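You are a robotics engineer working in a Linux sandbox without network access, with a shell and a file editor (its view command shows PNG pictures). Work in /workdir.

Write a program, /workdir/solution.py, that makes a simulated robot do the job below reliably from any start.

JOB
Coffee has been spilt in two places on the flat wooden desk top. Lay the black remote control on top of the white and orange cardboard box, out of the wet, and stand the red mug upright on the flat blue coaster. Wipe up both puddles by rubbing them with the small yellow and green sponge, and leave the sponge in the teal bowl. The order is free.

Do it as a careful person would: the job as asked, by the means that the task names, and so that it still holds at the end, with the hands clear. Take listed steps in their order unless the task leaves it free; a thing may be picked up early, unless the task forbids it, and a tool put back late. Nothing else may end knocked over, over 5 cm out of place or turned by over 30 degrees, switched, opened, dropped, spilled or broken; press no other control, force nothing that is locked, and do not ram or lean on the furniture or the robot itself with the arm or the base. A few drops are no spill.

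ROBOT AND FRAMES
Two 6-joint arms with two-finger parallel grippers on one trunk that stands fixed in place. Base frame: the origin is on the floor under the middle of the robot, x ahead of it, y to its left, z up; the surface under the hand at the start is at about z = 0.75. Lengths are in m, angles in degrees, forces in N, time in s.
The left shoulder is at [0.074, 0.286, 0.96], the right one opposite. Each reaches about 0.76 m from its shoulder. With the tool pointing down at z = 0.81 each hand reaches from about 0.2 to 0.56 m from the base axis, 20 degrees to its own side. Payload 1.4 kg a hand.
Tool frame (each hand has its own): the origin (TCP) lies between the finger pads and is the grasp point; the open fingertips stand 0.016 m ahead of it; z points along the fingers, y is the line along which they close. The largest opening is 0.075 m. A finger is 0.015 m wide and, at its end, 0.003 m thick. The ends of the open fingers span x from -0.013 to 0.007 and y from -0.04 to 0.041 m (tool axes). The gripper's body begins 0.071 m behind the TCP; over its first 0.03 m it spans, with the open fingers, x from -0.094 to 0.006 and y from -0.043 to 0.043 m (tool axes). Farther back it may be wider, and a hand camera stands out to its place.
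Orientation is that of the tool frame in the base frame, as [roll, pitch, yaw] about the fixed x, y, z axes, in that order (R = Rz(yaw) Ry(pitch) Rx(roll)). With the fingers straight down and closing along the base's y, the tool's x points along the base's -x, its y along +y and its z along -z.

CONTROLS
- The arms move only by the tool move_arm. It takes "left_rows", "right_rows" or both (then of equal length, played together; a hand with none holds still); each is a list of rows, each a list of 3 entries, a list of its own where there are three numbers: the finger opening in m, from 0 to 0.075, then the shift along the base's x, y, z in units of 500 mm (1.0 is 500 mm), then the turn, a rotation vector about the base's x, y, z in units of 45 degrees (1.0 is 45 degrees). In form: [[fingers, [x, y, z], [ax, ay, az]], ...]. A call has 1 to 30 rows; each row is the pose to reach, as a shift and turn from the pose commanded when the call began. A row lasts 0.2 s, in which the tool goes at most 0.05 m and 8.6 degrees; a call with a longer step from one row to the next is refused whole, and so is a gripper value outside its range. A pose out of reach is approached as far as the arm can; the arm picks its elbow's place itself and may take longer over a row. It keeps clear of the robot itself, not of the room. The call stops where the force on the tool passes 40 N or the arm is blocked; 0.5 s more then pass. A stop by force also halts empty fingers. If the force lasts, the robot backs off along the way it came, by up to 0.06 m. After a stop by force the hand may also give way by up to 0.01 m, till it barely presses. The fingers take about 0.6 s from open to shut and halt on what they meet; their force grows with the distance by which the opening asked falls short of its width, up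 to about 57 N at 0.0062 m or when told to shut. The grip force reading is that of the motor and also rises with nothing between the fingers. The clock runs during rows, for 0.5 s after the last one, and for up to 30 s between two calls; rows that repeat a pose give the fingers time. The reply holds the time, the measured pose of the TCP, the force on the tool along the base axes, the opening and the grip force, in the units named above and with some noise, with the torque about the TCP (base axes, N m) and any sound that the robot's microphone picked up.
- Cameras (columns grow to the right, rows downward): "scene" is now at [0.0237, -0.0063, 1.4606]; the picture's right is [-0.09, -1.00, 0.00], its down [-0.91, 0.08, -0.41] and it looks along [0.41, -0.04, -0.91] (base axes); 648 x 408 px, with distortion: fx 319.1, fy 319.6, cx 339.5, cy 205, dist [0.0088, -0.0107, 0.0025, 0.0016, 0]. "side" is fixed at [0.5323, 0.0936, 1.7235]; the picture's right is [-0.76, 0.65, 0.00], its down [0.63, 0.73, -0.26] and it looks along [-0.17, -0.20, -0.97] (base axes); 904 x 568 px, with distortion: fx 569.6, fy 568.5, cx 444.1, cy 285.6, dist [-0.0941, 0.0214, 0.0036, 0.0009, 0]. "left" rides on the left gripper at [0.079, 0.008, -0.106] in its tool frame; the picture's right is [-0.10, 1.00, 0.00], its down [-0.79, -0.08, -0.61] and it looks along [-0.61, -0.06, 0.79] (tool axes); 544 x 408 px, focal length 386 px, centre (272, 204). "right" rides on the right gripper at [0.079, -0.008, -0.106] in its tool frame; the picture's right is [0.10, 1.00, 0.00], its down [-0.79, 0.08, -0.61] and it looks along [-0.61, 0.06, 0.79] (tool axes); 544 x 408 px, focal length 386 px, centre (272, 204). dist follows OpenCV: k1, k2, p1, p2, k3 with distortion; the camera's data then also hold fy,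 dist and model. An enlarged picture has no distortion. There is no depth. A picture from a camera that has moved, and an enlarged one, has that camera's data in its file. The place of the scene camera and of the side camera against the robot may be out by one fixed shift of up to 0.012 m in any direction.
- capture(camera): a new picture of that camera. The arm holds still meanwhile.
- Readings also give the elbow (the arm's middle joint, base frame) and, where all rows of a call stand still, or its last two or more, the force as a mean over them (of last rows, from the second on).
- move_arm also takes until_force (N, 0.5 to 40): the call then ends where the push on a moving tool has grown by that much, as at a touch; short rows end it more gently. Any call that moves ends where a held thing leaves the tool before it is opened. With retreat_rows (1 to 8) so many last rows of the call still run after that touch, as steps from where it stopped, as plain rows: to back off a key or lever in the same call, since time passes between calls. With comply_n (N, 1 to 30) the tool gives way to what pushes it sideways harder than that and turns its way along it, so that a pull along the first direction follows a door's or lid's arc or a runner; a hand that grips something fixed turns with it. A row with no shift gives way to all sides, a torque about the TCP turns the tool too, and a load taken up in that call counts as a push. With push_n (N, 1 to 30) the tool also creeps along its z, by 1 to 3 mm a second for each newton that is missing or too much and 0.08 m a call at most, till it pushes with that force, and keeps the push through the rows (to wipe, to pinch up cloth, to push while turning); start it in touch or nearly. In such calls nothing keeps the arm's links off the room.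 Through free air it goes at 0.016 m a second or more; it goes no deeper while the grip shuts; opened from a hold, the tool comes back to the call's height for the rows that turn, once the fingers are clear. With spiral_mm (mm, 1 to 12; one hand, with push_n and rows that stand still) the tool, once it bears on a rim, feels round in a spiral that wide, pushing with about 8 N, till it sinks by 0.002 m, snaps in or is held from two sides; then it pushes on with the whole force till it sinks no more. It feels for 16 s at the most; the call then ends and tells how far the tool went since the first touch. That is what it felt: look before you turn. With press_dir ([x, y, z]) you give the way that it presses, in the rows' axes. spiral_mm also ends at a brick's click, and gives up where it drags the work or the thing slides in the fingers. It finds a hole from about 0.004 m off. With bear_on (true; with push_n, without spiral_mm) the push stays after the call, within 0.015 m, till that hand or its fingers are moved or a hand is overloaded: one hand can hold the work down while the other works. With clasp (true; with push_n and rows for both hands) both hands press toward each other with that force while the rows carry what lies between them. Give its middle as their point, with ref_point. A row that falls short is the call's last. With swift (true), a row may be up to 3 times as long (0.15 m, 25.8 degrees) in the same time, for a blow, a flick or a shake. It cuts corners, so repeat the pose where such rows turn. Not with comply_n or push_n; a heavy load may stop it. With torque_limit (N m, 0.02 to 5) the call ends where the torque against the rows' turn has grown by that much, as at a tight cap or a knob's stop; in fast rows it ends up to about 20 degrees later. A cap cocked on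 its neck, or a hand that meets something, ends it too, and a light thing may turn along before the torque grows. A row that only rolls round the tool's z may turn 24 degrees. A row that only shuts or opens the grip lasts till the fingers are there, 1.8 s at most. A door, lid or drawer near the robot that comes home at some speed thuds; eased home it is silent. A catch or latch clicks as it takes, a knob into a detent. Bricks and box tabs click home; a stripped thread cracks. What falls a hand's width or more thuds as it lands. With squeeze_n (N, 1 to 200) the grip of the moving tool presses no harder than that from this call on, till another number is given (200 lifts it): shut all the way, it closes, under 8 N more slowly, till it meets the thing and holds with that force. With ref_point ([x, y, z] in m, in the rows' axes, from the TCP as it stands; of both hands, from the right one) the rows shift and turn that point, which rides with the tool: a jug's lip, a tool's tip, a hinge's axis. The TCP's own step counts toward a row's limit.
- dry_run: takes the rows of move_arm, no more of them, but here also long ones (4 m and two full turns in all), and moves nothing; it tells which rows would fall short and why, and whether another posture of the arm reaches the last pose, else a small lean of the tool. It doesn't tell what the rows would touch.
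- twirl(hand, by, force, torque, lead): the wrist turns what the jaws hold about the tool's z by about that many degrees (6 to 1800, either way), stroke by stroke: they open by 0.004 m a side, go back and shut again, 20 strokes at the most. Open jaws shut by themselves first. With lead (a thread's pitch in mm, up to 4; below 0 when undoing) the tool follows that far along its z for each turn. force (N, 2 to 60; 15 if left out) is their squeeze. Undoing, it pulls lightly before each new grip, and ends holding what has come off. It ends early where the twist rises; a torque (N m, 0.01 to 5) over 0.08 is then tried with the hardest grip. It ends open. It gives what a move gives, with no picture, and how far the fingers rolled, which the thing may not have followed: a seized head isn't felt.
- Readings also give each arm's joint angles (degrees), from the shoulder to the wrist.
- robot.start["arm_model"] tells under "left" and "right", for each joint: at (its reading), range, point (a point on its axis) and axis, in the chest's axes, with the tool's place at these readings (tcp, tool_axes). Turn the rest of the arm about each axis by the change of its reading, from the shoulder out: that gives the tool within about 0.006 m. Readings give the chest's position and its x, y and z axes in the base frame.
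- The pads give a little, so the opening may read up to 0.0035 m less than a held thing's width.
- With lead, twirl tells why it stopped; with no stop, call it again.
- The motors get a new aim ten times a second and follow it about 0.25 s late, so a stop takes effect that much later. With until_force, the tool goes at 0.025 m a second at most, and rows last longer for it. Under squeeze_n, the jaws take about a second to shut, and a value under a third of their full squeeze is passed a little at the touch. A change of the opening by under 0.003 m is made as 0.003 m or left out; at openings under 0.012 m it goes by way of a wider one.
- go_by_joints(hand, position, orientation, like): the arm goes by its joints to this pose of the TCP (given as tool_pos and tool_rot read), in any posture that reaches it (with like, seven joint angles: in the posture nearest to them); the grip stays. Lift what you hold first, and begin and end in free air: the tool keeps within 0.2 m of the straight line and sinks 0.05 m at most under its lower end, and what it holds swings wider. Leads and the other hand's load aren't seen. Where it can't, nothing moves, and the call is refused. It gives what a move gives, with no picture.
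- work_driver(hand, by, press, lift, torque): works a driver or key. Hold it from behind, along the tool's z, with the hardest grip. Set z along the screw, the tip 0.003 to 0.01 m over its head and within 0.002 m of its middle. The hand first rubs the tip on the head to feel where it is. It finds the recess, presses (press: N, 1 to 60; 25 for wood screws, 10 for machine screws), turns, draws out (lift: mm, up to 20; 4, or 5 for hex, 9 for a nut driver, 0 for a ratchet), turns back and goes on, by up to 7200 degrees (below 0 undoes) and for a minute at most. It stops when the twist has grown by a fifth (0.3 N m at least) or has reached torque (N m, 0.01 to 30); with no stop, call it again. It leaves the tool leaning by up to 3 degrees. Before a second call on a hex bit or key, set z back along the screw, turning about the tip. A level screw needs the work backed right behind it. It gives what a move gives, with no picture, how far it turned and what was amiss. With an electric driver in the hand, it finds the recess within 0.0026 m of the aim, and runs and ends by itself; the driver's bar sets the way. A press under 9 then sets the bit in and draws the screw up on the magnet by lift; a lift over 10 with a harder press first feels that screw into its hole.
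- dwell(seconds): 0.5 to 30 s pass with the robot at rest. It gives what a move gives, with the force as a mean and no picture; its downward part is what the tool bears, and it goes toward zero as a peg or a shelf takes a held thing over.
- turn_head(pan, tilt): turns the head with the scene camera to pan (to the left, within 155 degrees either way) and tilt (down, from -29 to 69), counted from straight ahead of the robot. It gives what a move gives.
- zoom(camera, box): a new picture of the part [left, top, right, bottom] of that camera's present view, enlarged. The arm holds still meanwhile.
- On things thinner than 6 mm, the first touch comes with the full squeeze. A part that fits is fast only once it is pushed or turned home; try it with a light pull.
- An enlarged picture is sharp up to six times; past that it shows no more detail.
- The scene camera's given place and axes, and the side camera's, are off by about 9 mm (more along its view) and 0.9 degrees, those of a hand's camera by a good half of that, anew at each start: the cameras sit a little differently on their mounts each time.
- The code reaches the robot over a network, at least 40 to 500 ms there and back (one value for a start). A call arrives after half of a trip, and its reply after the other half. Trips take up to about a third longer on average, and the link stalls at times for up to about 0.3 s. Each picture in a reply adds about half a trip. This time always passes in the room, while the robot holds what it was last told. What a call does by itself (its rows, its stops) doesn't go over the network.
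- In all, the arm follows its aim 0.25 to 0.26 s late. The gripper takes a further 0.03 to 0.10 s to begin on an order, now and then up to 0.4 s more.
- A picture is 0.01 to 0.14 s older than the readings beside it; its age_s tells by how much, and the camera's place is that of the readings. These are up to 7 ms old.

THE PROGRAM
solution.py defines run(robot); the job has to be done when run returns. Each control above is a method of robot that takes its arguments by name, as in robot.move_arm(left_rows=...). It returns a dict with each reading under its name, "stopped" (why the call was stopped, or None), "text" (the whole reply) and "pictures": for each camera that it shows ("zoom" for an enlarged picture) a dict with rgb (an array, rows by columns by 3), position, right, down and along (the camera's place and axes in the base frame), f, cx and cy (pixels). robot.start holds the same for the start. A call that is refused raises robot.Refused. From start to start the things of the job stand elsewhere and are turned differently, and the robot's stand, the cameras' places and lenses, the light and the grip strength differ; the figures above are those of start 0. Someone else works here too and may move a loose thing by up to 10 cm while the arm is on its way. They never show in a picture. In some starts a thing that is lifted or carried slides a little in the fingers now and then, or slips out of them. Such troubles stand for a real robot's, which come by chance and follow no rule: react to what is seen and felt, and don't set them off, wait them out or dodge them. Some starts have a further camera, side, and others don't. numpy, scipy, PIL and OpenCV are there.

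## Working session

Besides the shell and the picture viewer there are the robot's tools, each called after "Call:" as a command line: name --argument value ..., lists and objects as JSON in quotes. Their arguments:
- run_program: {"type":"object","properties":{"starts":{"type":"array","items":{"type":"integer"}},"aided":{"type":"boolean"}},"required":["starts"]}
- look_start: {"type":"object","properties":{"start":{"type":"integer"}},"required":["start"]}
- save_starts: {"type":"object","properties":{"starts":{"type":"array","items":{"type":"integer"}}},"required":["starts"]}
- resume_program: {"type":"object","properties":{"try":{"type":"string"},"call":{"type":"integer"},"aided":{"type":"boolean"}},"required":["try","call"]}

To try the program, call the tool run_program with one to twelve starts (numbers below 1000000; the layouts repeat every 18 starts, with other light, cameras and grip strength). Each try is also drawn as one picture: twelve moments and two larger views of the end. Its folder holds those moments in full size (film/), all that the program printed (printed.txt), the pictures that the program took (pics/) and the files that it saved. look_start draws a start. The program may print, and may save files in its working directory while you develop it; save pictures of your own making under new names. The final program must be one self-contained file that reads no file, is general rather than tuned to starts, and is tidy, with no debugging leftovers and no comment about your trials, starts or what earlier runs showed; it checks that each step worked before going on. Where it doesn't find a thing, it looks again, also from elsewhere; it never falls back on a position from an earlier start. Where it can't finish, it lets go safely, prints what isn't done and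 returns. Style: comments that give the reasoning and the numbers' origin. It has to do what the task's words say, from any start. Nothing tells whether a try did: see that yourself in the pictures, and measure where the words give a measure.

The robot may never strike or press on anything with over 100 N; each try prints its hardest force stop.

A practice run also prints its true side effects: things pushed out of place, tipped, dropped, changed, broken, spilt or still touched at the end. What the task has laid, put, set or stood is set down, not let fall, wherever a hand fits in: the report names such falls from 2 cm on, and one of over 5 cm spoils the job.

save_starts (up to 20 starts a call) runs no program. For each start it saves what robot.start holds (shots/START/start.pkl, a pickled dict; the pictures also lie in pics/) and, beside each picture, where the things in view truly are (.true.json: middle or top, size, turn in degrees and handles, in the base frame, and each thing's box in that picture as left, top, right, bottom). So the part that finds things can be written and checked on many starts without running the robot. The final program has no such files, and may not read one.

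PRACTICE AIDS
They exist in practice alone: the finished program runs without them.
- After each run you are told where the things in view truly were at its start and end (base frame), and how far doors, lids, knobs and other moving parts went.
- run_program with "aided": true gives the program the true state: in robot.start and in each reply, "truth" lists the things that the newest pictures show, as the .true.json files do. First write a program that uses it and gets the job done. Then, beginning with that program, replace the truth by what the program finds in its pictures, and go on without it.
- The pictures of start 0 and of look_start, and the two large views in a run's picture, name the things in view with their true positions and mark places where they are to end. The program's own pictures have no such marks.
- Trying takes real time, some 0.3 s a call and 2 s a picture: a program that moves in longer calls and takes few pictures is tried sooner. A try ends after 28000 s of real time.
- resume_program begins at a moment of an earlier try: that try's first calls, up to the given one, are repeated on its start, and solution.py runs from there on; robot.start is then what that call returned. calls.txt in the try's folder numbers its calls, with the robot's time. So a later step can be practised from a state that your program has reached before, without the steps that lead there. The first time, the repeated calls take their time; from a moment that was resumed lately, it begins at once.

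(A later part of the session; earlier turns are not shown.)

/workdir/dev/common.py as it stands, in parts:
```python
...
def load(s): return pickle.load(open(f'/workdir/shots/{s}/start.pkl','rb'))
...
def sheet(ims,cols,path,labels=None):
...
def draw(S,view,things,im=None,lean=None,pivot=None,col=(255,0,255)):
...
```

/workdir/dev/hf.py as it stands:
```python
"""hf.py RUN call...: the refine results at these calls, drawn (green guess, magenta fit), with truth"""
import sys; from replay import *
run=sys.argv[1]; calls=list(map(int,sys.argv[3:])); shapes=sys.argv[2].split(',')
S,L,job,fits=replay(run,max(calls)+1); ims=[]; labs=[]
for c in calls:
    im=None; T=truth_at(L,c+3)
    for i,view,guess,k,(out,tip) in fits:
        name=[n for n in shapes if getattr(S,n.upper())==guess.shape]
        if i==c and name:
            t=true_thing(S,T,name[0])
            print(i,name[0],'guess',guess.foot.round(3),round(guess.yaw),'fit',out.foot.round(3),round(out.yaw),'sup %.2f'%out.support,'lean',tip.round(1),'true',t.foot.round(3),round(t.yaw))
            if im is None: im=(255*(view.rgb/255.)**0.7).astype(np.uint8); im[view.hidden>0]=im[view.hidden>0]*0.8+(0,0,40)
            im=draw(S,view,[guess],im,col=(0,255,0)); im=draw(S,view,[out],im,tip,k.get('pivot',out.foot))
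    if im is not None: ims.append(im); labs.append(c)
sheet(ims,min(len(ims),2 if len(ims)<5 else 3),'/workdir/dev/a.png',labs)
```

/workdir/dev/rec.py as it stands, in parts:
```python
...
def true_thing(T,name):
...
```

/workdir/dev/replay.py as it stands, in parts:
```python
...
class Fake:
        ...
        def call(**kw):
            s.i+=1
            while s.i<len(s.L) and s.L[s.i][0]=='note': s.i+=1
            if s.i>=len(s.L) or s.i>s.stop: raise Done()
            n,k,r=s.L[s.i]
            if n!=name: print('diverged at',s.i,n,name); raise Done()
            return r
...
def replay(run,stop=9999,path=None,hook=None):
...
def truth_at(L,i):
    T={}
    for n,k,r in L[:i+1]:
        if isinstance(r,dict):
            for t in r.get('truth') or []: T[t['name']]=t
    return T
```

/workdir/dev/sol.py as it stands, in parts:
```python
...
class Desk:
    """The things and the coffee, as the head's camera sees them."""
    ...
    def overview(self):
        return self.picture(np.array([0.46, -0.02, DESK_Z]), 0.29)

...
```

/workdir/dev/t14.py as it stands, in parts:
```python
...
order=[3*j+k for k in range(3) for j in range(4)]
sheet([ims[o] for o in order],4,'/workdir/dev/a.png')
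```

```bash
cd /workdir/dev; cat > sv.py <<'EOF'
"""sv.py RUN call...: things after the survey at these calls, drawn, with truth"""
import sys; from replay import *
run=sys.argv[1]; calls=list(map(int,sys.argv[2:])); ims=[]; labs=[]
def hook(S,R):
    g=S.Desk.survey
    def survey(self,view=None,names=S.NAMES):
        view=view or self.overview(); i=R.i; s=g(self,view,names)
        if i in calls:
            T=truth_at(R.L,R.i)
            print(i,'nearer %.3f'%self.nearer)
            for n,t in self.things.items():
                tr=true_thing(S,T,n) if n!='wallet' else None
                print('  ',n,'*' if n in s else ' ',t.foot.round(3),round(t.yaw),'%.2f'%t.support,'' if tr is None else f'true {tr.foot.round(3)} {tr.yaw:.0f} d{((t.foot-tr.foot)*1000).round()}')
            im=(255*(view.rgb/255.)**.7).astype(np.uint8); im[view.hidden>0]=im[view.hidden>0]*0.85+(0,0,35)
            ims.append(draw(S,view,list(self.things.values()),im)); labs.append(i)
        return s
    S.Desk.survey=survey
replay(run,max(calls)+1,hook=hook)
sheet(ims,min(len(ims),2),'/workdir/dev/a.png',labs)
EOF
python sv.py 014_start24 10 26 29 47 63 79
```

```text
10 nearer -0.014
   box * [0.469 0.127 0.753] -90 0.81 true [0.48  0.12  0.753] -90 d[-11.   7.   0.]
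   bowl * [ 0.474 -0.307  0.75 ] 0 0.83 true [ 0.481 -0.315  0.75 ] 23 d[-7.  8.  0.]
   wallet * [ 0.65  -0.125  0.75 ] 55 0.64 
   remote * [ 0.506 -0.042  0.75 ] 3 1.00 true [ 0.515 -0.05   0.75 ] 182 d[-9.  8.  0.]
   sponge * [ 0.332 -0.204  0.75 ] -90 0.98 true [ 0.34 -0.21  0.75] 90 d[-8.  6.  0.]
   mug * [0.336 0.168 0.753] 140 0.57 true [0.35  0.164 0.753] 140 d[-13.   4.   0.]
   coaster * [0.585 0.153 0.753] 82 1.00 true [0.597 0.146 0.753] 81 d[-12.   7.   0.]
26 nearer -0.014
   box * [0.469 0.127 0.753] -90 0.83 true [0.48  0.12  0.753] -90 d[-11.   7.   0.]
   bowl * [ 0.474 -0.307  0.75 ] 0 0.83 true [ 0.481 -0.315  0.75 ] 23 d[-7.  8.  0.]
   wallet * [ 0.65  -0.125  0.75 ] 55 0.64 
   remote * [ 0.506 -0.042  0.75 ] 3 0.99 true [ 0.515 -0.05   0.75 ] 182 d[-9.  8.  0.]
   sponge * [ 0.332 -0.204  0.75 ] -90 0.99 true [ 0.34 -0.21  0.75] 90 d[-8.  6.  0.]
   coaster * [0.585 0.153 0.753] 82 1.00 true [0.597 0.146 0.753] 81 d[-12.   7.   0.]
29 nearer -0.014
   box * [0.469 0.127 0.753] -90 0.82 true [0.48  0.12  0.753] -90 d[-11.   7.   0.]
   bowl * [ 0.474 -0.307  0.75 ] 0 0.83 true [ 0.481 -0.315  0.75 ] 23 d[-7.  8.  0.]
   wallet * [ 0.65  -0.125  0.75 ] 55 0.64 
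   remote * [ 0.506 -0.042  0.75 ] 3 1.00 true [ 0.515 -0.05   0.75 ] 182 d[-9.  8.  0.]
   sponge * [ 0.332 -0.204  0.75 ] -90 0.98 true [ 0.34 -0.21  0.75] 90 d[-8.  6.  0.]
   coaster * [0.585 0.153 0.753] 82 0.57 true [0.597 0.146 0.753] 81 d[-12.   7.   0.]
47 nearer -0.014
   box * [0.469 0.127 0.753] -90 0.82 true [0.48  0.12  0.753] -90 d[-11.   7.   0.]
   bowl * [ 0.474 -0.307  0.75 ] 0 0.83 true [ 0.481 -0.315  0.75 ] 23 d[-7.  8.  0.]
   wallet * [ 0.65  -0.125  0.75 ] 55 0.64 
   remote * [ 0.506 -0.042  0.75 ] 3 1.00 true [ 0.515 -0.05   0.75 ] 182 d[-9.  8.  0.]
   sponge * [ 0.332 -0.204  0.75 ] -90 0.98 true [ 0.34 -0.21  0.75] 90 d[-8.  6.  0.]
   coaster * [0.585 0.153 0.753] 82 0.60 true [0.597 0.146 0.753] 81 d[-12.   7.   0.]
   mug * [0.591 0.169 0.767] -104 0.72 true [0.602 0.159 0.767] -109 d[-11.  10.   0.]
63 nearer -0.014
   box * [0.469 0.127 0.753] -90 0.81 true [0.48  0.12  0.753] -90 d[-11.   7.   0.]
   bowl * [ 0.474 -0.307  0.75 ] 0 0.83 true [ 0.481 -0.315  0.75 ] 23 d[-7.  8.  0.]
   wallet * [ 0.65  -0.125  0.75 ] 55 0.64 
   remote * [ 0.506 -0.042  0.75 ] 3 1.00 true [ 0.515 -0.05   0.75 ] 182 d[-9.  8.  0.]
   sponge * [ 0.332 -0.204  0.75 ] -90 0.98 true [ 0.34 -0.21  0.75] 90 d[-8.  6.  0.]
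   coaster * [0.585 0.153 0.753] 82 0.98 true [0.597 0.146 0.753] 81 d[-12.   7.   0.]
79 nearer -0.014
   box * [0.469 0.127 0.753] -90 0.76 true [0.48  0.12  0.753] -90 d[-11.   7.   0.]
   bowl * [ 0.474 -0.307  0.75 ] 0 0.83 true [ 0.481 -0.315  0.75 ] 23 d[-7.  8.  0.]
   wallet * [ 0.65  -0.125  0.75 ] 55 0.64 
   remote * [ 0.506 -0.042  0.75 ] 3 1.00 true [ 0.515 -0.05   0.75 ] 182 d[-9.  8.  0.]
   sponge * [ 0.332 -0.204  0.75 ] -90 0.99 true [ 0.34 -0.21  0.75] 90 d[-8.  6.  0.]
   coaster   [0.585 0.153 0.753] 82 0.80 true [0.597 0.146 0.753] 81 d[-12.   7.   0.]
```

```bash
cd /workdir/dev; python hf.py 014_start24 mug 41 47 80 91
```

```text
41 mug guess [0.6   0.14  0.767] 244 fit [0.606 0.142 0.767] 244 sup 0.24 lean [0. 0. 0.] true [0.602 0.159 0.767] -109
47 mug guess [0.602 0.171 0.753] 0 fit [0.603 0.173 0.753] 0 sup 0.68 lean [0. 0. 0.] true [0.602 0.159 0.767] -109
47 mug guess [0.603 0.173 0.753] -104 fit [0.603 0.173 0.753] -104 sup 0.72 lean [0. 0. 0.] true [0.602 0.159 0.767] -109
47 mug guess [0.588 0.151 0.771] 244 fit [0.588 0.151 0.771] 244 sup 0.11 lean [0. 0. 0.] true [0.602 0.159 0.767] -109
80 mug guess [0.616 0.128 0.767] 254 fit [0.622 0.123 0.767] 254 sup 0.41 lean [0. 0. 0.] true [0.559 0.18  0.811] -88
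91 mug guess [0.604 0.157 0.767] 266 fit [0.588 0.14  0.767] 266 sup 0.11 lean [0. 0. 0.] true [0.573 0.235 0.748] -81
```

View /workdir/dev/a.png

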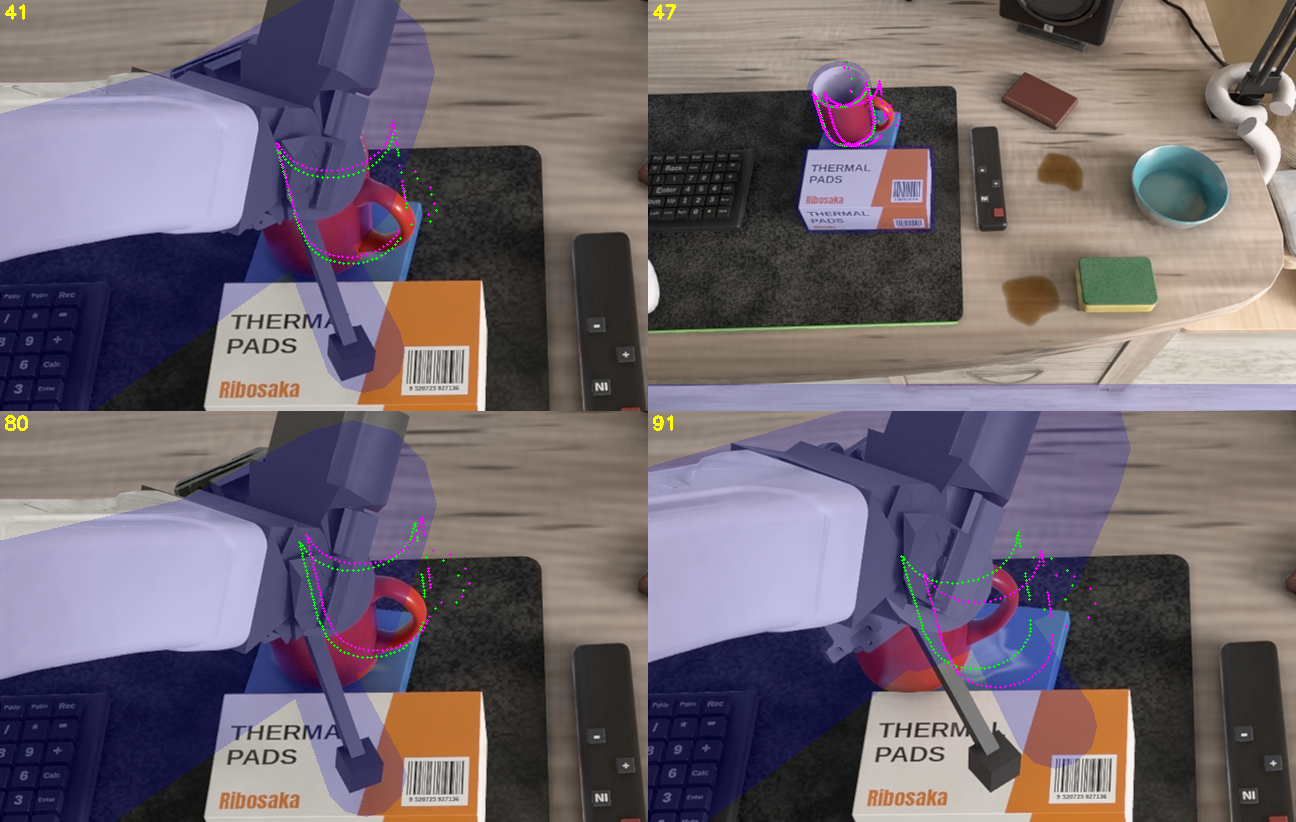

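```bash
cd /workdir/dev; python tl.py 014_start29 20 215 2>&1 | cut -c1-200 | grep -v " r n" | awk 'NR<=150'
```

```text
20 43s l n11 [0.439 0.15  0.886] lag[ 0  0 -3] h16 t55 w49.9 g0 F[ 3 -2  0] 
21 c:left
22 44s l n1 [0.444 0.148 0.885] lag[ 2 -1  4] h16 t56 w49.9 g0 F[-3  2  2] 
23 45s l n1 [0.44  0.149 0.877] lag[ 1 -1  4] h16 t56 w49.9 g0 F[1 0 3] 
24 46s l n1 [0.442 0.149 0.869] lag[ 1 -1  4] h16 t56 w49.9 g0 F[0 0 2] 
25 47s l n1 [0.44  0.149 0.86 ] lag[1 0 3] h16 t56 w49.9 g0 F[1 0 2] 
26 48s l n1 [0.442 0.149 0.853] lag[2 0 3] h16 t56 w49.9 g0 F[ 1 -1  3] 
27 49s l n1 [0.441 0.149 0.845] lag[ 1 -1  4] h16 t56 w49.9 g0 F[0 0 3] 
28 50s l n1 [0.442 0.149 0.842] lag[ 2 -1  3] h16 t56 w49.9 g0 F[-1 -1  2] 
29 52s l n2 [0.442 0.149 0.842] lag[ 2 -1  3] h16 t56 w8.6 g54 F[-1  1  3]  mug[0.434, 0.122, 0.801],161.0,1
30 54s l n5 [0.44  0.149 0.882] lag[-2  1 -5] h16 t55 w0.0 g41 F[ 0  0 -2] stopped in row 5 (left hand): the held thing left the tool;  mug[0.421, 0.135, 0.8],162.0,0
31 54s l n1 [0.439 0.15  0.881] lag[-1  1 -4] h16 t55 w0.0 g42 F[-2  2 -2] 
32 59s l n15 [0.239 0.428 1.   ] lag[-1 -2  0] h30 t0 w74.9 g0 F[-2 -3 -2] 
33 z:scene
34 66s l n15 [0.382 0.108 0.93 ] lag[0 0 3] h20 t10 w49.8 g0 F[-4  3 -1] 
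35 z:scene
36 c:left
37 72s l n11 [0.424 0.162 0.887] lag[ 0 -1 -1] h20 t56 w49.8 g0 F[ 5 -4  0] 
38 c:left
39 73s l n1 [0.428 0.162 0.885] lag[ 0 -2  5] h20 t56 w49.8 g0 F[ 0 -1  2] 
40 74s l n1 [0.427 0.164 0.877] lag[ 1 -1  5] h20 t56 w49.8 g0 F[-1  1  2] 
41 75s l n1 [0.426 0.163 0.869] lag[ 1 -1  5] h20 t56 w49.8 g0 F[0 0 2] 
42 76s l n1 [0.426 0.163 0.86 ] lag[ 1 -1  4] h20 t56 w49.8 g0 F[0 0 4] 
43 77s l n1 [0.425 0.164 0.852] lag[0 0 3] h20 t56 w49.8 g0 F[ 0 -1  2] 
44 78s l n1 [0.426 0.163 0.844] lag[0 0 4] h20 t56 w49.8 g0 F[-1  0  2] 
45 79s l n1 [0.426 0.163 0.841] lag[ 1 -1  3] h20 t56 w49.8 g0 F[0 0 2] 
46 81s l n2 [0.427 0.162 0.841] lag[ 1 -2  3] h20 t56 w9.1 g54 F[-1  1  2]  mug[0.42, 0.136, 0.801],160.0,1
47 82s l n4 [0.414 0.169 0.868] lag[-13   7 -18] h20 t53 w6.9 g54 F[ 1  0 -7]  mug[0.411, 0.146, 0.822],166.0,5
48 83s l n1 [0.425 0.163 0.882] lag[-15   8 -22] h20 t55 w6.7 g54 F[-1  1 -6]  mug[0.426, 0.139, 0.836],165.0,9
49 z:scene mug[0.427, 0.139, 0.836],165.0,9
50 88s l n9 [0.544 0.196 0.9  ] lag[-11   0 -14] h45 t55 w6.2 g54 F[-5  3 -4]  mug[0.558, 0.173, 0.854],-169.0,11
51 z:scene
52 91s l n1 [0.542 0.203 0.894] lag[-10  -1 -16] h45 t55 w6.2 g54 F[-1 -1 -3]  mug[0.557, 0.18, 0.847],-169.0,11
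53 92s l n1 [0.54  0.204 0.889] lag[-10   0 -16] h46 t55 w6.2 g54 F[ 2 -2 -2]  mug[0.555, 0.181, 0.842],-168.0,11
54 93s l n1 [0.542 0.204 0.888] lag[-10   0 -11] h46 t55 w6.2 g54 F[ 0 -1 -1]  mug[0.557, 0.181, 0.842],-168.0,11
55 94s l n1 [0.54  0.204 0.884] lag[-10   0 -11] h46 t55 w6.2 g54 F[ 0 -2 -2]  mug[0.556, 0.181, 0.838],-168.0,11
56 95s l n1 [0.542 0.204 0.879] lag[-10   0 -10] h46 t55 w6.2 g54 F[-1 -1  0]  mug[0.557, 0.181, 0.833],-168.0,11
57 96s l n1 [0.54  0.204 0.874] lag[-10   0 -10] h46 t55 w6.2 g55 F[-1  0 -1]  mug[0.556, 0.181, 0.828],-168.0,11
58 97s l n1 [0.541 0.204 0.869] lag[-10   0 -11] h46 t55 w6.2 g54 F[-1  0 -1]  mug[0.556, 0.181, 0.823],-168.0,11
59 98s l n1 [0.542 0.204 0.864] lag[-10   0 -10] h46 t55 w6.2 g54 F[ 0 -1 -1]  mug[0.557, 0.181, 0.818],-168.0,11
60 99s l n1 [0.542 0.203 0.862] lag[-9  0 -7] h46 t55 w6.2 g54 F[-3  1  0]  mug[0.558, 0.181, 0.817],-168.0,12
61 100s l n1 [0.544 0.203 0.862] lag[-6 -1 -3] h46 t56 w6.2 g54 F[-2 -1  2]  mug[0.56, 0.18, 0.817],-168.0,12
62 101s l n1 [0.546 0.203 0.861] lag[-1 -1  2] h46 t56 w6.2 g54 F[ 3 -3  3]  mug[0.564, 0.181, 0.817],-168.0,13
63 z:scene
64 z:scene
65 105s l n1 [0.548 0.201 0.862] lag[ 2 -2  4] h46 t56 w6.2 g54 F[-4  3  1]  mug[0.565, 0.18, 0.817],-168.0,12
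66 107s l n2 [0.547 0.203 0.861] lag[1 0 4] h46 t56 w49.6 g0 F[-4  3  1]  mug[0.57, 0.186, 0.814],-159.0,0
67 108s l n4 [0.535 0.194 0.894] lag[-1  2 -9] h46 t56 w49.6 g0 F[ 5 -3 -2] 
68 109s l n1 [0.535 0.194 0.894] lag[-1  1 -9] h46 t56 w49.6 g0 F[ 1  0 -1] 
69 114s l n17 [0.239 0.431 0.999] lag[-1  1 -1] h30 t0 w74.6 g0 F[-1 -2 -3] 
70 z:scene
71 121s l n18 [0.514 0.116 0.899] lag[1 2 2] h50 t40 w49.6 g0 F[-6  5 -1] 
72 z:scene
73 c:left
74 126s l n8 [0.554 0.211 0.887] lag[-1 -2 -7] h50 t55 w49.6 g0 F[ 5 -4  0] 
75 c:left
76 128s l n1 [0.566 0.227 0.888] lag[0 0 3] h50 t56 w49.6 g0 F[ 1 -1  1] 
77 129s l n1 [0.563 0.219 0.885] lag[3 1 7] h50 t56 w49.6 g0 F[1 0 2] 
78 130s l n1 [0.559 0.219 0.876] lag[2 1 7] h50 t56 w49.6 g0 F[ 0 -1  2] 
79 131s l n1 [0.56  0.218 0.869] lag[2 1 8] h50 t56 w49.6 g0 F[-2  2  1] 
80 132s l n1 [0.56  0.219 0.86 ] lag[2 1 7] h50 t56 w49.6 g0 F[1 0 1] 
81 133s l n1 [0.559 0.219 0.856] lag[2 1 7] h50 t56 w49.6 g0 F[0 0 2] 
82 134s l n2 [0.561 0.218 0.855] lag[4 0 6] h50 t56 w8.3 g54 F[2 0 2]  mug[0.57, 0.189, 0.815],-156.0,1
83 136s l n5 [0.55  0.222 0.874] lag[-11   4 -26] h50 t54 w8.3 g54 F[ 0  0 -5]  mug[0.554, 0.193, 0.831],-156.0,6
84 137s l n1 [0.561 0.217 0.899] lag[-11   3 -28] h50 t55 w8.3 g54 F[-4  4 -6]  mug[0.568, 0.188, 0.856],-156.0,2
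85 z:scene mug[0.568, 0.188, 0.857],-156.0,2
86 142s l n4 [0.54  0.198 0.9  ] lag[ -9   3 -22] h45 t56 w8.3 g54 F[ 5 -4 -2]  mug[0.545, 0.169, 0.857],-160.0,3
87 z:scene
88 145s l n1 [0.538 0.199 0.895] lag[ -9   3 -23] h45 t56 w8.3 g53 F[ 4 -3 -4]  mug[0.542, 0.17, 0.852],-160.0,3
89 146s l n1 [0.539 0.199 0.893] lag[ -9   2 -19] h45 t56 w8.3 g54 F[ 4 -2 -3]  mug[0.543, 0.17, 0.85],-160.0,2
90 147s l n1 [0.539 0.199 0.89 ] lag[ -8   3 -18] h45 t56 w8.3 g54 F[ 6 -4 -3]  mug[0.544, 0.17, 0.847],-161.0,2
91 148s l n1 [0.538 0.199 0.887] lag[ -8   3 -16] h45 t56 w8.3 g54 F[ 2 -2 -1]  mug[0.543, 0.17, 0.845],-161.0,2
92 149s l n1 [0.538 0.199 0.885] lag[ -8   2 -12] h45 t56 w8.3 g54 F[ 0  0 -1]  mug[0.544, 0.17, 0.843],-161.0,2
93 150s l n1 [0.539 0.199 0.883] lag[ -8   2 -10] h45 t56 w8.3 g54 F[ 0 -1 -1]  mug[0.544, 0.169, 0.841],-161.0,1
94 151s l n1 [0.538 0.2   0.877] lag[ -9   2 -10] h45 t56 w8.3 g54 F[ 0 -1 -1]  mug[0.543, 0.17, 0.835],-161.0,1
95 152s l n1 [0.539 0.199 0.873] lag[ -8   2 -10] h45 t56 w8.3 g54 F[-1  0 -1]  mug[0.544, 0.169, 0.831],-161.0,1
96 153s l n1 [0.539 0.199 0.868] lag[-7  2 -9] h45 t56 w8.3 g55 F[-1  1  0]  mug[0.545, 0.169, 0.827],-161.0,1
97 154s l n1 [0.537 0.2   0.863] lag[ -9   2 -10] h45 t56 w8.3 g53 F[ 0  0 -1]  mug[0.542, 0.171, 0.821],-161.0,1
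98 155s l n1 [0.537 0.199 0.857] lag[-10   2 -10] h45 t56 w8.3 g54 F[-2  0 -1]  mug[0.542, 0.17, 0.815],-161.0,2
99 156s l n1 [0.54  0.198 0.856] lag[-8  2 -6] h45 t56 w8.3 g54 F[-1  0  0]  mug[0.546, 0.169, 0.815],-161.0,1
100 z:scene
101 z:scene
102 160s l n1 [0.541 0.198 0.856] lag[0 0 4] h46 t56 w8.3 g54 F[-5  4  1]  mug[0.547, 0.168, 0.815],-160.0,1
103 162s l n2 [0.541 0.198 0.856] lag[1 0 4] h46 t56 w49.9 g0 F[-1  0  0]  mug[0.546, 0.169, 0.814],-160.0,0
104 164s l n4 [0.529 0.189 0.887] lag[ -1   1 -10] h45 t55 w49.9 g0 F[-3  3 -3] 
105 165s l n1 [0.529 0.189 0.887] lag[ -1   1 -10] h45 t55 w49.9 g0 F[ 0  0 -2] 
106 169s l n17 [0.241 0.428 0.998] lag[ 1 -2 -2] h30 t0 w75.0 g0 F[-2 -1 -3] 
107 z:scene
108 177s l n20 [0.478 0.002 0.862] lag[-1  1  3] h3 t30 w65.9 g0 F[-2  3  1] 
109 z:scene
110 180s l n2 [0.478 0.001 0.883] lag[-1  1 -2] h3 t30 w65.9 g0 F[-7  7 -2] 
111 186s l n20 [0.24  0.429 0.996] lag[ 0 -1 -4] h30 t1 w75.0 g0 F[-2 -1 -3] 
112 z:scene
113 194s l n20 [0.482 0.002 0.862] lag[3 1 3] h3 t30 w65.9 g0 F[-4  4  0] 
114 z:scene
115 c:left
116 199s l n9 [0.591 0.001 0.801] lag[-1 -1  4] h3 t40 w65.9 g0 F[-10   6   1] 
117 c:left
118 200s l n1 [0.575 0.01  0.774] lag[ -2   5 -14] h4 t38 w65.9 g0 F[10 -8 -3] 
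119 202s l n1 [ 0.59  -0.002  0.792] lag[ 4 -1 11] h4 t41 w65.9 g0 F[-6  6  2] 
120 202s l n1 [0.58  0.005 0.77 ] lag[ 0  1 -2] h4 t39 w65.9 g0 F[ 5 -2 -1] 
121 204s l n1 [0.584 0.003 0.772] lag[0 1 5] h4 t40 w65.9 g0 F[-8  6  2] 
122 205s l n5 [0.584 0.006 0.873] lag[  0   2 -12] h4 t39 w65.9 g0 F[-2  1 -3] 
123 211s l n20 [0.278 0.396 0.945] lag[ 0  0 -4] h22 t3 w75.0 g0 F[ 1  0 -2] 
124 212s l n3 [0.24  0.43  0.998] lag[ 0  0 -2] h30 t1 w75.0 g0 F[ 0 -1 -2] 
125 z:scene
126 220s l n20 [0.514 0.    0.855] lag[-1  0  5] h3 t30 w65.9 g0 F[-1  1  0] 
127 221s l n1 [0.514 0.    0.855] lag[-1  0  5] h3 t30 w65.9 g0 F[-4  4  0] 
128 z:scene
129 c:left
130 226s l n6 [ 0.573 -0.004  0.801] lag[ 0 -3  8] h4 t40 w65.9 g0 F[-4  2  2] 
131 c:left
132 228s l n1 [0.558 0.011 0.772] lag[ -6   1 -14] h4 t38 w65.9 g0 F[ 8 -6 -4] 
133 229s l n1 [ 0.576 -0.001  0.79 ] lag[ 3 -4 11] h4 t41 w65.9 g0 F[-7  5  2] 
134 230s l n1 [0.565 0.006 0.77 ] lag[-1 -2  0] h4 t40 w65.9 g0 F[ 7 -6 -2] 
135 231s l n1 [0.568 0.004 0.77 ] lag[-1 -1  5] h4 t40 w65.9 g0 F[-7  6  2] 
136 232s l n1 [0.57  0.003 0.769] lag[ 0 -2  8] h4 t40 w65.9 g0 F[-7  5  2] 
137 234s l n2 [0.571 0.003 0.769] lag[ 1 -2  9] h4 t40 w41.4 g54 F[-3  2  2]  rem[0.58, 0.004, 0.76],-87.0,0
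138 235s l n5 [0.564 0.006 0.793] lag[ -7   4 -21] h4 t38 w41.4 g54 F[-6  5 -3]  rem[0.573, 0.009, 0.782],-87.0,3
139 236s l n1 [0.571 0.002 0.815] lag[ -8   3 -21] h5 t40 w41.4 g54 F[-7  5 -3]  rem[0.581, 0.005, 0.804],-86.0,1
140 z:scene rem[0.581, 0.005, 0.805],-86.0,1
141 242s l n18 [0.374 0.214 0.885] lag[-1 -1 -4] h27 t40 w41.4 g54 F[-1  0 -2]  rem[0.383, 0.218, 0.877],-64.0,2
142 z:scene rem[0.382, 0.218, 0.877],-64.0,2
143 245s l n1 [0.365 0.22  0.88 ] lag[-4  0 -5] h27 t40 w41.4 g54 F[ 2 -3 -1]  rem[0.373, 0.224, 0.872],-64.0,1
144 246s l n1 [0.369 0.218 0.879] lag[-4  0  0] h27 t40 w41.4 g54 F[-1  0  1]  rem[0.376, 0.222, 0.872],-64.0,2
145 247s l n1 [0.369 0.218 0.874] lag[-3 -1 -1] h27 t40 w41.4 g54 F[0 0 1]  rem[0.376, 0.222, 0.866],-64.0,2
146 248s l n1 [0.368 0.219 0.869] lag[-3  0  0] h27 t40 w41.4 g54 F[0 0 2]  rem[0.377, 0.223, 0.862],-64.0,2
147 249s l n1 [0.368 0.219 0.864] lag[-3  1  0] h27 t40 w41.4 g54 F[ 1 -1  2]  rem[0.376, 0.224, 0.857],-64.0,2
148 250s l n1 [0.367 0.219 0.858] lag[-4  1 -1] h27 t40 w41.4 g54 F[0 0 0]  rem[0.375, 0.224, 0.851],-64.0,2
149 251s l n1 [0.369 0.218 0.854] lag[-3  0 -1] h27 t40 w41.4 g54 F[2 0 1]  rem[0.377, 0.223, 0.846],-64.0,2
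150 252s l n1 [0.369 0.219 0.848] lag[-2  1 -2] h27 t40 w41.4 g54 F[ 0 -1  2]  rem[0.377, 0.223, 0.84],-64.0,2
151 253s l n1 [0.367 0.218 0.842] lag[-3  0 -2] h27 t40 w41.4 g54 F[0 0 1]  rem[0.375, 0.224, 0.835],-64.0,2
152 254s l n1 [0.368 0.219 0.838] lag[-4  0 -2] h27 t40 w41.4 g54 F[1 0 1]  rem[0.376, 0.224, 0.83],-64.0,2
153 255s l n1 [0.369 0.218 0.833] lag[-3  0 -1] h27 t40 w41.4 g53 F[-1  0  2]  rem[0.377, 0.223, 0.826],-64.0,2
154 256s l n1 [0.369 0.218 0.831] lag[-2  0  2] h27 t40 w41.4 g54 F[ 0 -1  4]  rem[0.377, 0.223, 0.824],-64.0,2
155 257s l n1 [0.369 0.218 0.83 ] lag[-1  0  6] h27 t41 w41.4 g54 F[-2  0 10]  rem[0.377, 0.224, 0.823],-63.0,2
156 z:scene
157 260s l n1 [0.372 0.218 0.83 ] lag[3 0 4] h28 t41 w41.4 g54 F[-3  1  1]  rem[0.38, 0.224, 0.823],-63.0,1
158 262s l n2 [0.372 0.219 0.831] lag[3 0 5] h28 t41 w66.6 g0 F[0 1 1]  rem[0.381, 0.224, 0.823],-63.0,0
159 264s l n4 [0.353 0.213 0.866] lag[-2  2 -5] h27 t39 w66.6 g0 F[ 1  2 -3] 
160 264s l n1 [0.353 0.213 0.88 ] lag[-2  2 -5] h27 t39 w66.6 g0 F[-2  2 -3] 
161 268s l n12 [0.239 0.429 1.   ] lag[-1 -1  0] h30 t0 w75.0 g0 F[-3 -2 -2] 
162 z:scene
163 z:scene
164 z:scene
165 277s l n13 [0.32 0.38 0.98] lag[0 0 0] h-39 t0 w75.0 g0 F[-2  1 -1] 
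166 c:left
167 280s l n1 [0.32 0.38 0.98] lag[0 0 0] h-39 t0 w75.0 g0 F[-1  0  0] 
168 283s l n13 [0.24  0.429 0.996] lag[ 0 -1 -4] h29 t1 w75.0 g0 F[-1  0 -1] 
170 c:right
```

```bash
cd /workdir/dev; cat ../runs/014_start29/printed.txt; python sv.py 014_start29 70 142 162 166
```

```text
While standing the mug on the coaster: something has been moved.
  STOP 53.5 stopped in row 5 (left hand): the held thing left the tool; the comman
While standing the mug on the coaster: the left arm was stopped: stopped in row 5 (left hand): the held thing left the tool; the commanded pose is now the measured one.
While laying the remote on the box: something has been moved.
While laying the remote on the box: the left hand has met something on its way down.
  STOP 309.4 stopped in row 2 (right hand): the held thing left the tool; the comma
Not done: laying the remote on the box.
While standing the mug on the coaster: something has been moved.
While standing the mug on the coaster: the left arm was stopped: stopped in row 5 (left hand): the held thing left the tool; the commanded pose is now the measured one.
70 nearer -0.002
   box * [0.394 0.248 0.753] 27 0.98 true [0.38  0.239 0.753] -153 d[14.  9.  0.]
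   bowl * [ 0.402 -0.309  0.75 ] 0 0.88 true [ 0.386 -0.316  0.75 ] -4 d[16.  7.  0.]
   wallet * [ 0.639 -0.083  0.75 ] 54 0.66 
   remote * [0.599 0.016 0.75 ] 3 1.00 true [0.579 0.008 0.75 ] 3 d[20.  8.  0.]
   sponge * [ 0.296 -0.155  0.75 ] -89 0.98 true [ 0.282 -0.16   0.75 ] 91 d[14.  5.  0.]
   coaster * [0.588 0.181 0.753] -20 1.01 true [0.567 0.172 0.753] 160 d[21.  9.  0.]
   mug * [0.605 0.204 0.767] -180 0.75 true [0.588 0.193 0.767] -159 d[18. 11.  0.]
While laying the remote on the box: something has been moved.
While laying the remote on the box: the left hand has met something on its way down.
142 nearer -0.002
   box * [0.391 0.248 0.753] 30 0.65 true [0.38  0.239 0.753] -153 d[11.  9.  0.]
   bowl * [ 0.402 -0.309  0.75 ] 0 0.88 true [ 0.386 -0.316  0.75 ] -4 d[16.  7.  0.]
   wallet * [ 0.629 -0.075  0.75 ] 53 0.64 
   sponge * [ 0.296 -0.155  0.75 ] -89 0.97 true [ 0.282 -0.16   0.75 ] 91 d[14.  5.  0.]
   coaster * [0.588 0.181 0.753] -20 1.00 true [0.567 0.172 0.753] 160 d[21.  9.  0.]
   mug * [0.581 0.185 0.767] -180 0.65 true [0.564 0.175 0.767] -160 d[18.  9.  0.]
162 nearer -0.002
   box * [0.393 0.247 0.753] 27 0.93 true [0.38  0.239 0.753] -153 d[13.  8.  0.]
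   bowl * [ 0.402 -0.309  0.75 ] 0 0.88 true [ 0.386 -0.316  0.75 ] -4 d[16.  7.  0.]
   wallet * [ 0.629 -0.075  0.75 ] 53 0.65 
   sponge * [ 0.296 -0.155  0.75 ] -89 0.98 true [ 0.282 -0.16   0.75 ] 91 d[14.  5.  0.]
   coaster * [0.588 0.181 0.753] -20 1.00 true [0.567 0.172 0.753] 160 d[21.  9.  0.]
   mug * [0.581 0.185 0.767] -180 0.79 true [0.564 0.175 0.767] -160 d[18.  9.  0.]
   remote   [0.397 0.248 0.815] 27 0.00 true [0.381 0.224 0.813] 27 d[16. 24.  2.]
166 nearer -0.002
   box   [0.393 0.247 0.753] 27 0.93 true [0.38  0.239 0.753] -153 d[13.  8.  0.]
   bowl   [ 0.402 -0.309  0.75 ] 0 0.88 true [ 0.386 -0.316  0.75 ] -4 d[16.  7.  0.]
   wallet   [ 0.629 -0.075  0.75 ] 53 0.65 
   sponge   [ 0.296 -0.155  0.75 ] -89 0.98 true [ 0.282 -0.16   0.75 ] 91 d[14.  5.  0.]
   coaster   [0.588 0.181 0.753] -20 1.00 true [0.567 0.172 0.753] 160 d[21.  9.  0.]
   mug   [0.581 0.185 0.767] -180 0.79 true [0.564 0.175 0.767] -160 d[18.  9.  0.]
   remote   [0.397 0.248 0.815] 27 0.00 true [0.381 0.224 0.813] 27 d[16. 24.  2.]
```

```bash
cd /workdir/dev; python - <<'EOF'
from common import *
L=pickle.load(open('/workdir/runs/014_start29/log.pkl','rb'))
ims=[L[162][2]['pictures']['zoom']['rgb'],L[163][2]['pictures']['zoom']['rgb'],L[166][2]['pictures']['left']['rgb'],L[156][2]['pictures']['zoom']['rgb']]
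sheet(ims,2,'a.png',[162,163,166,156])
EOF
```

```text
(no output)
```

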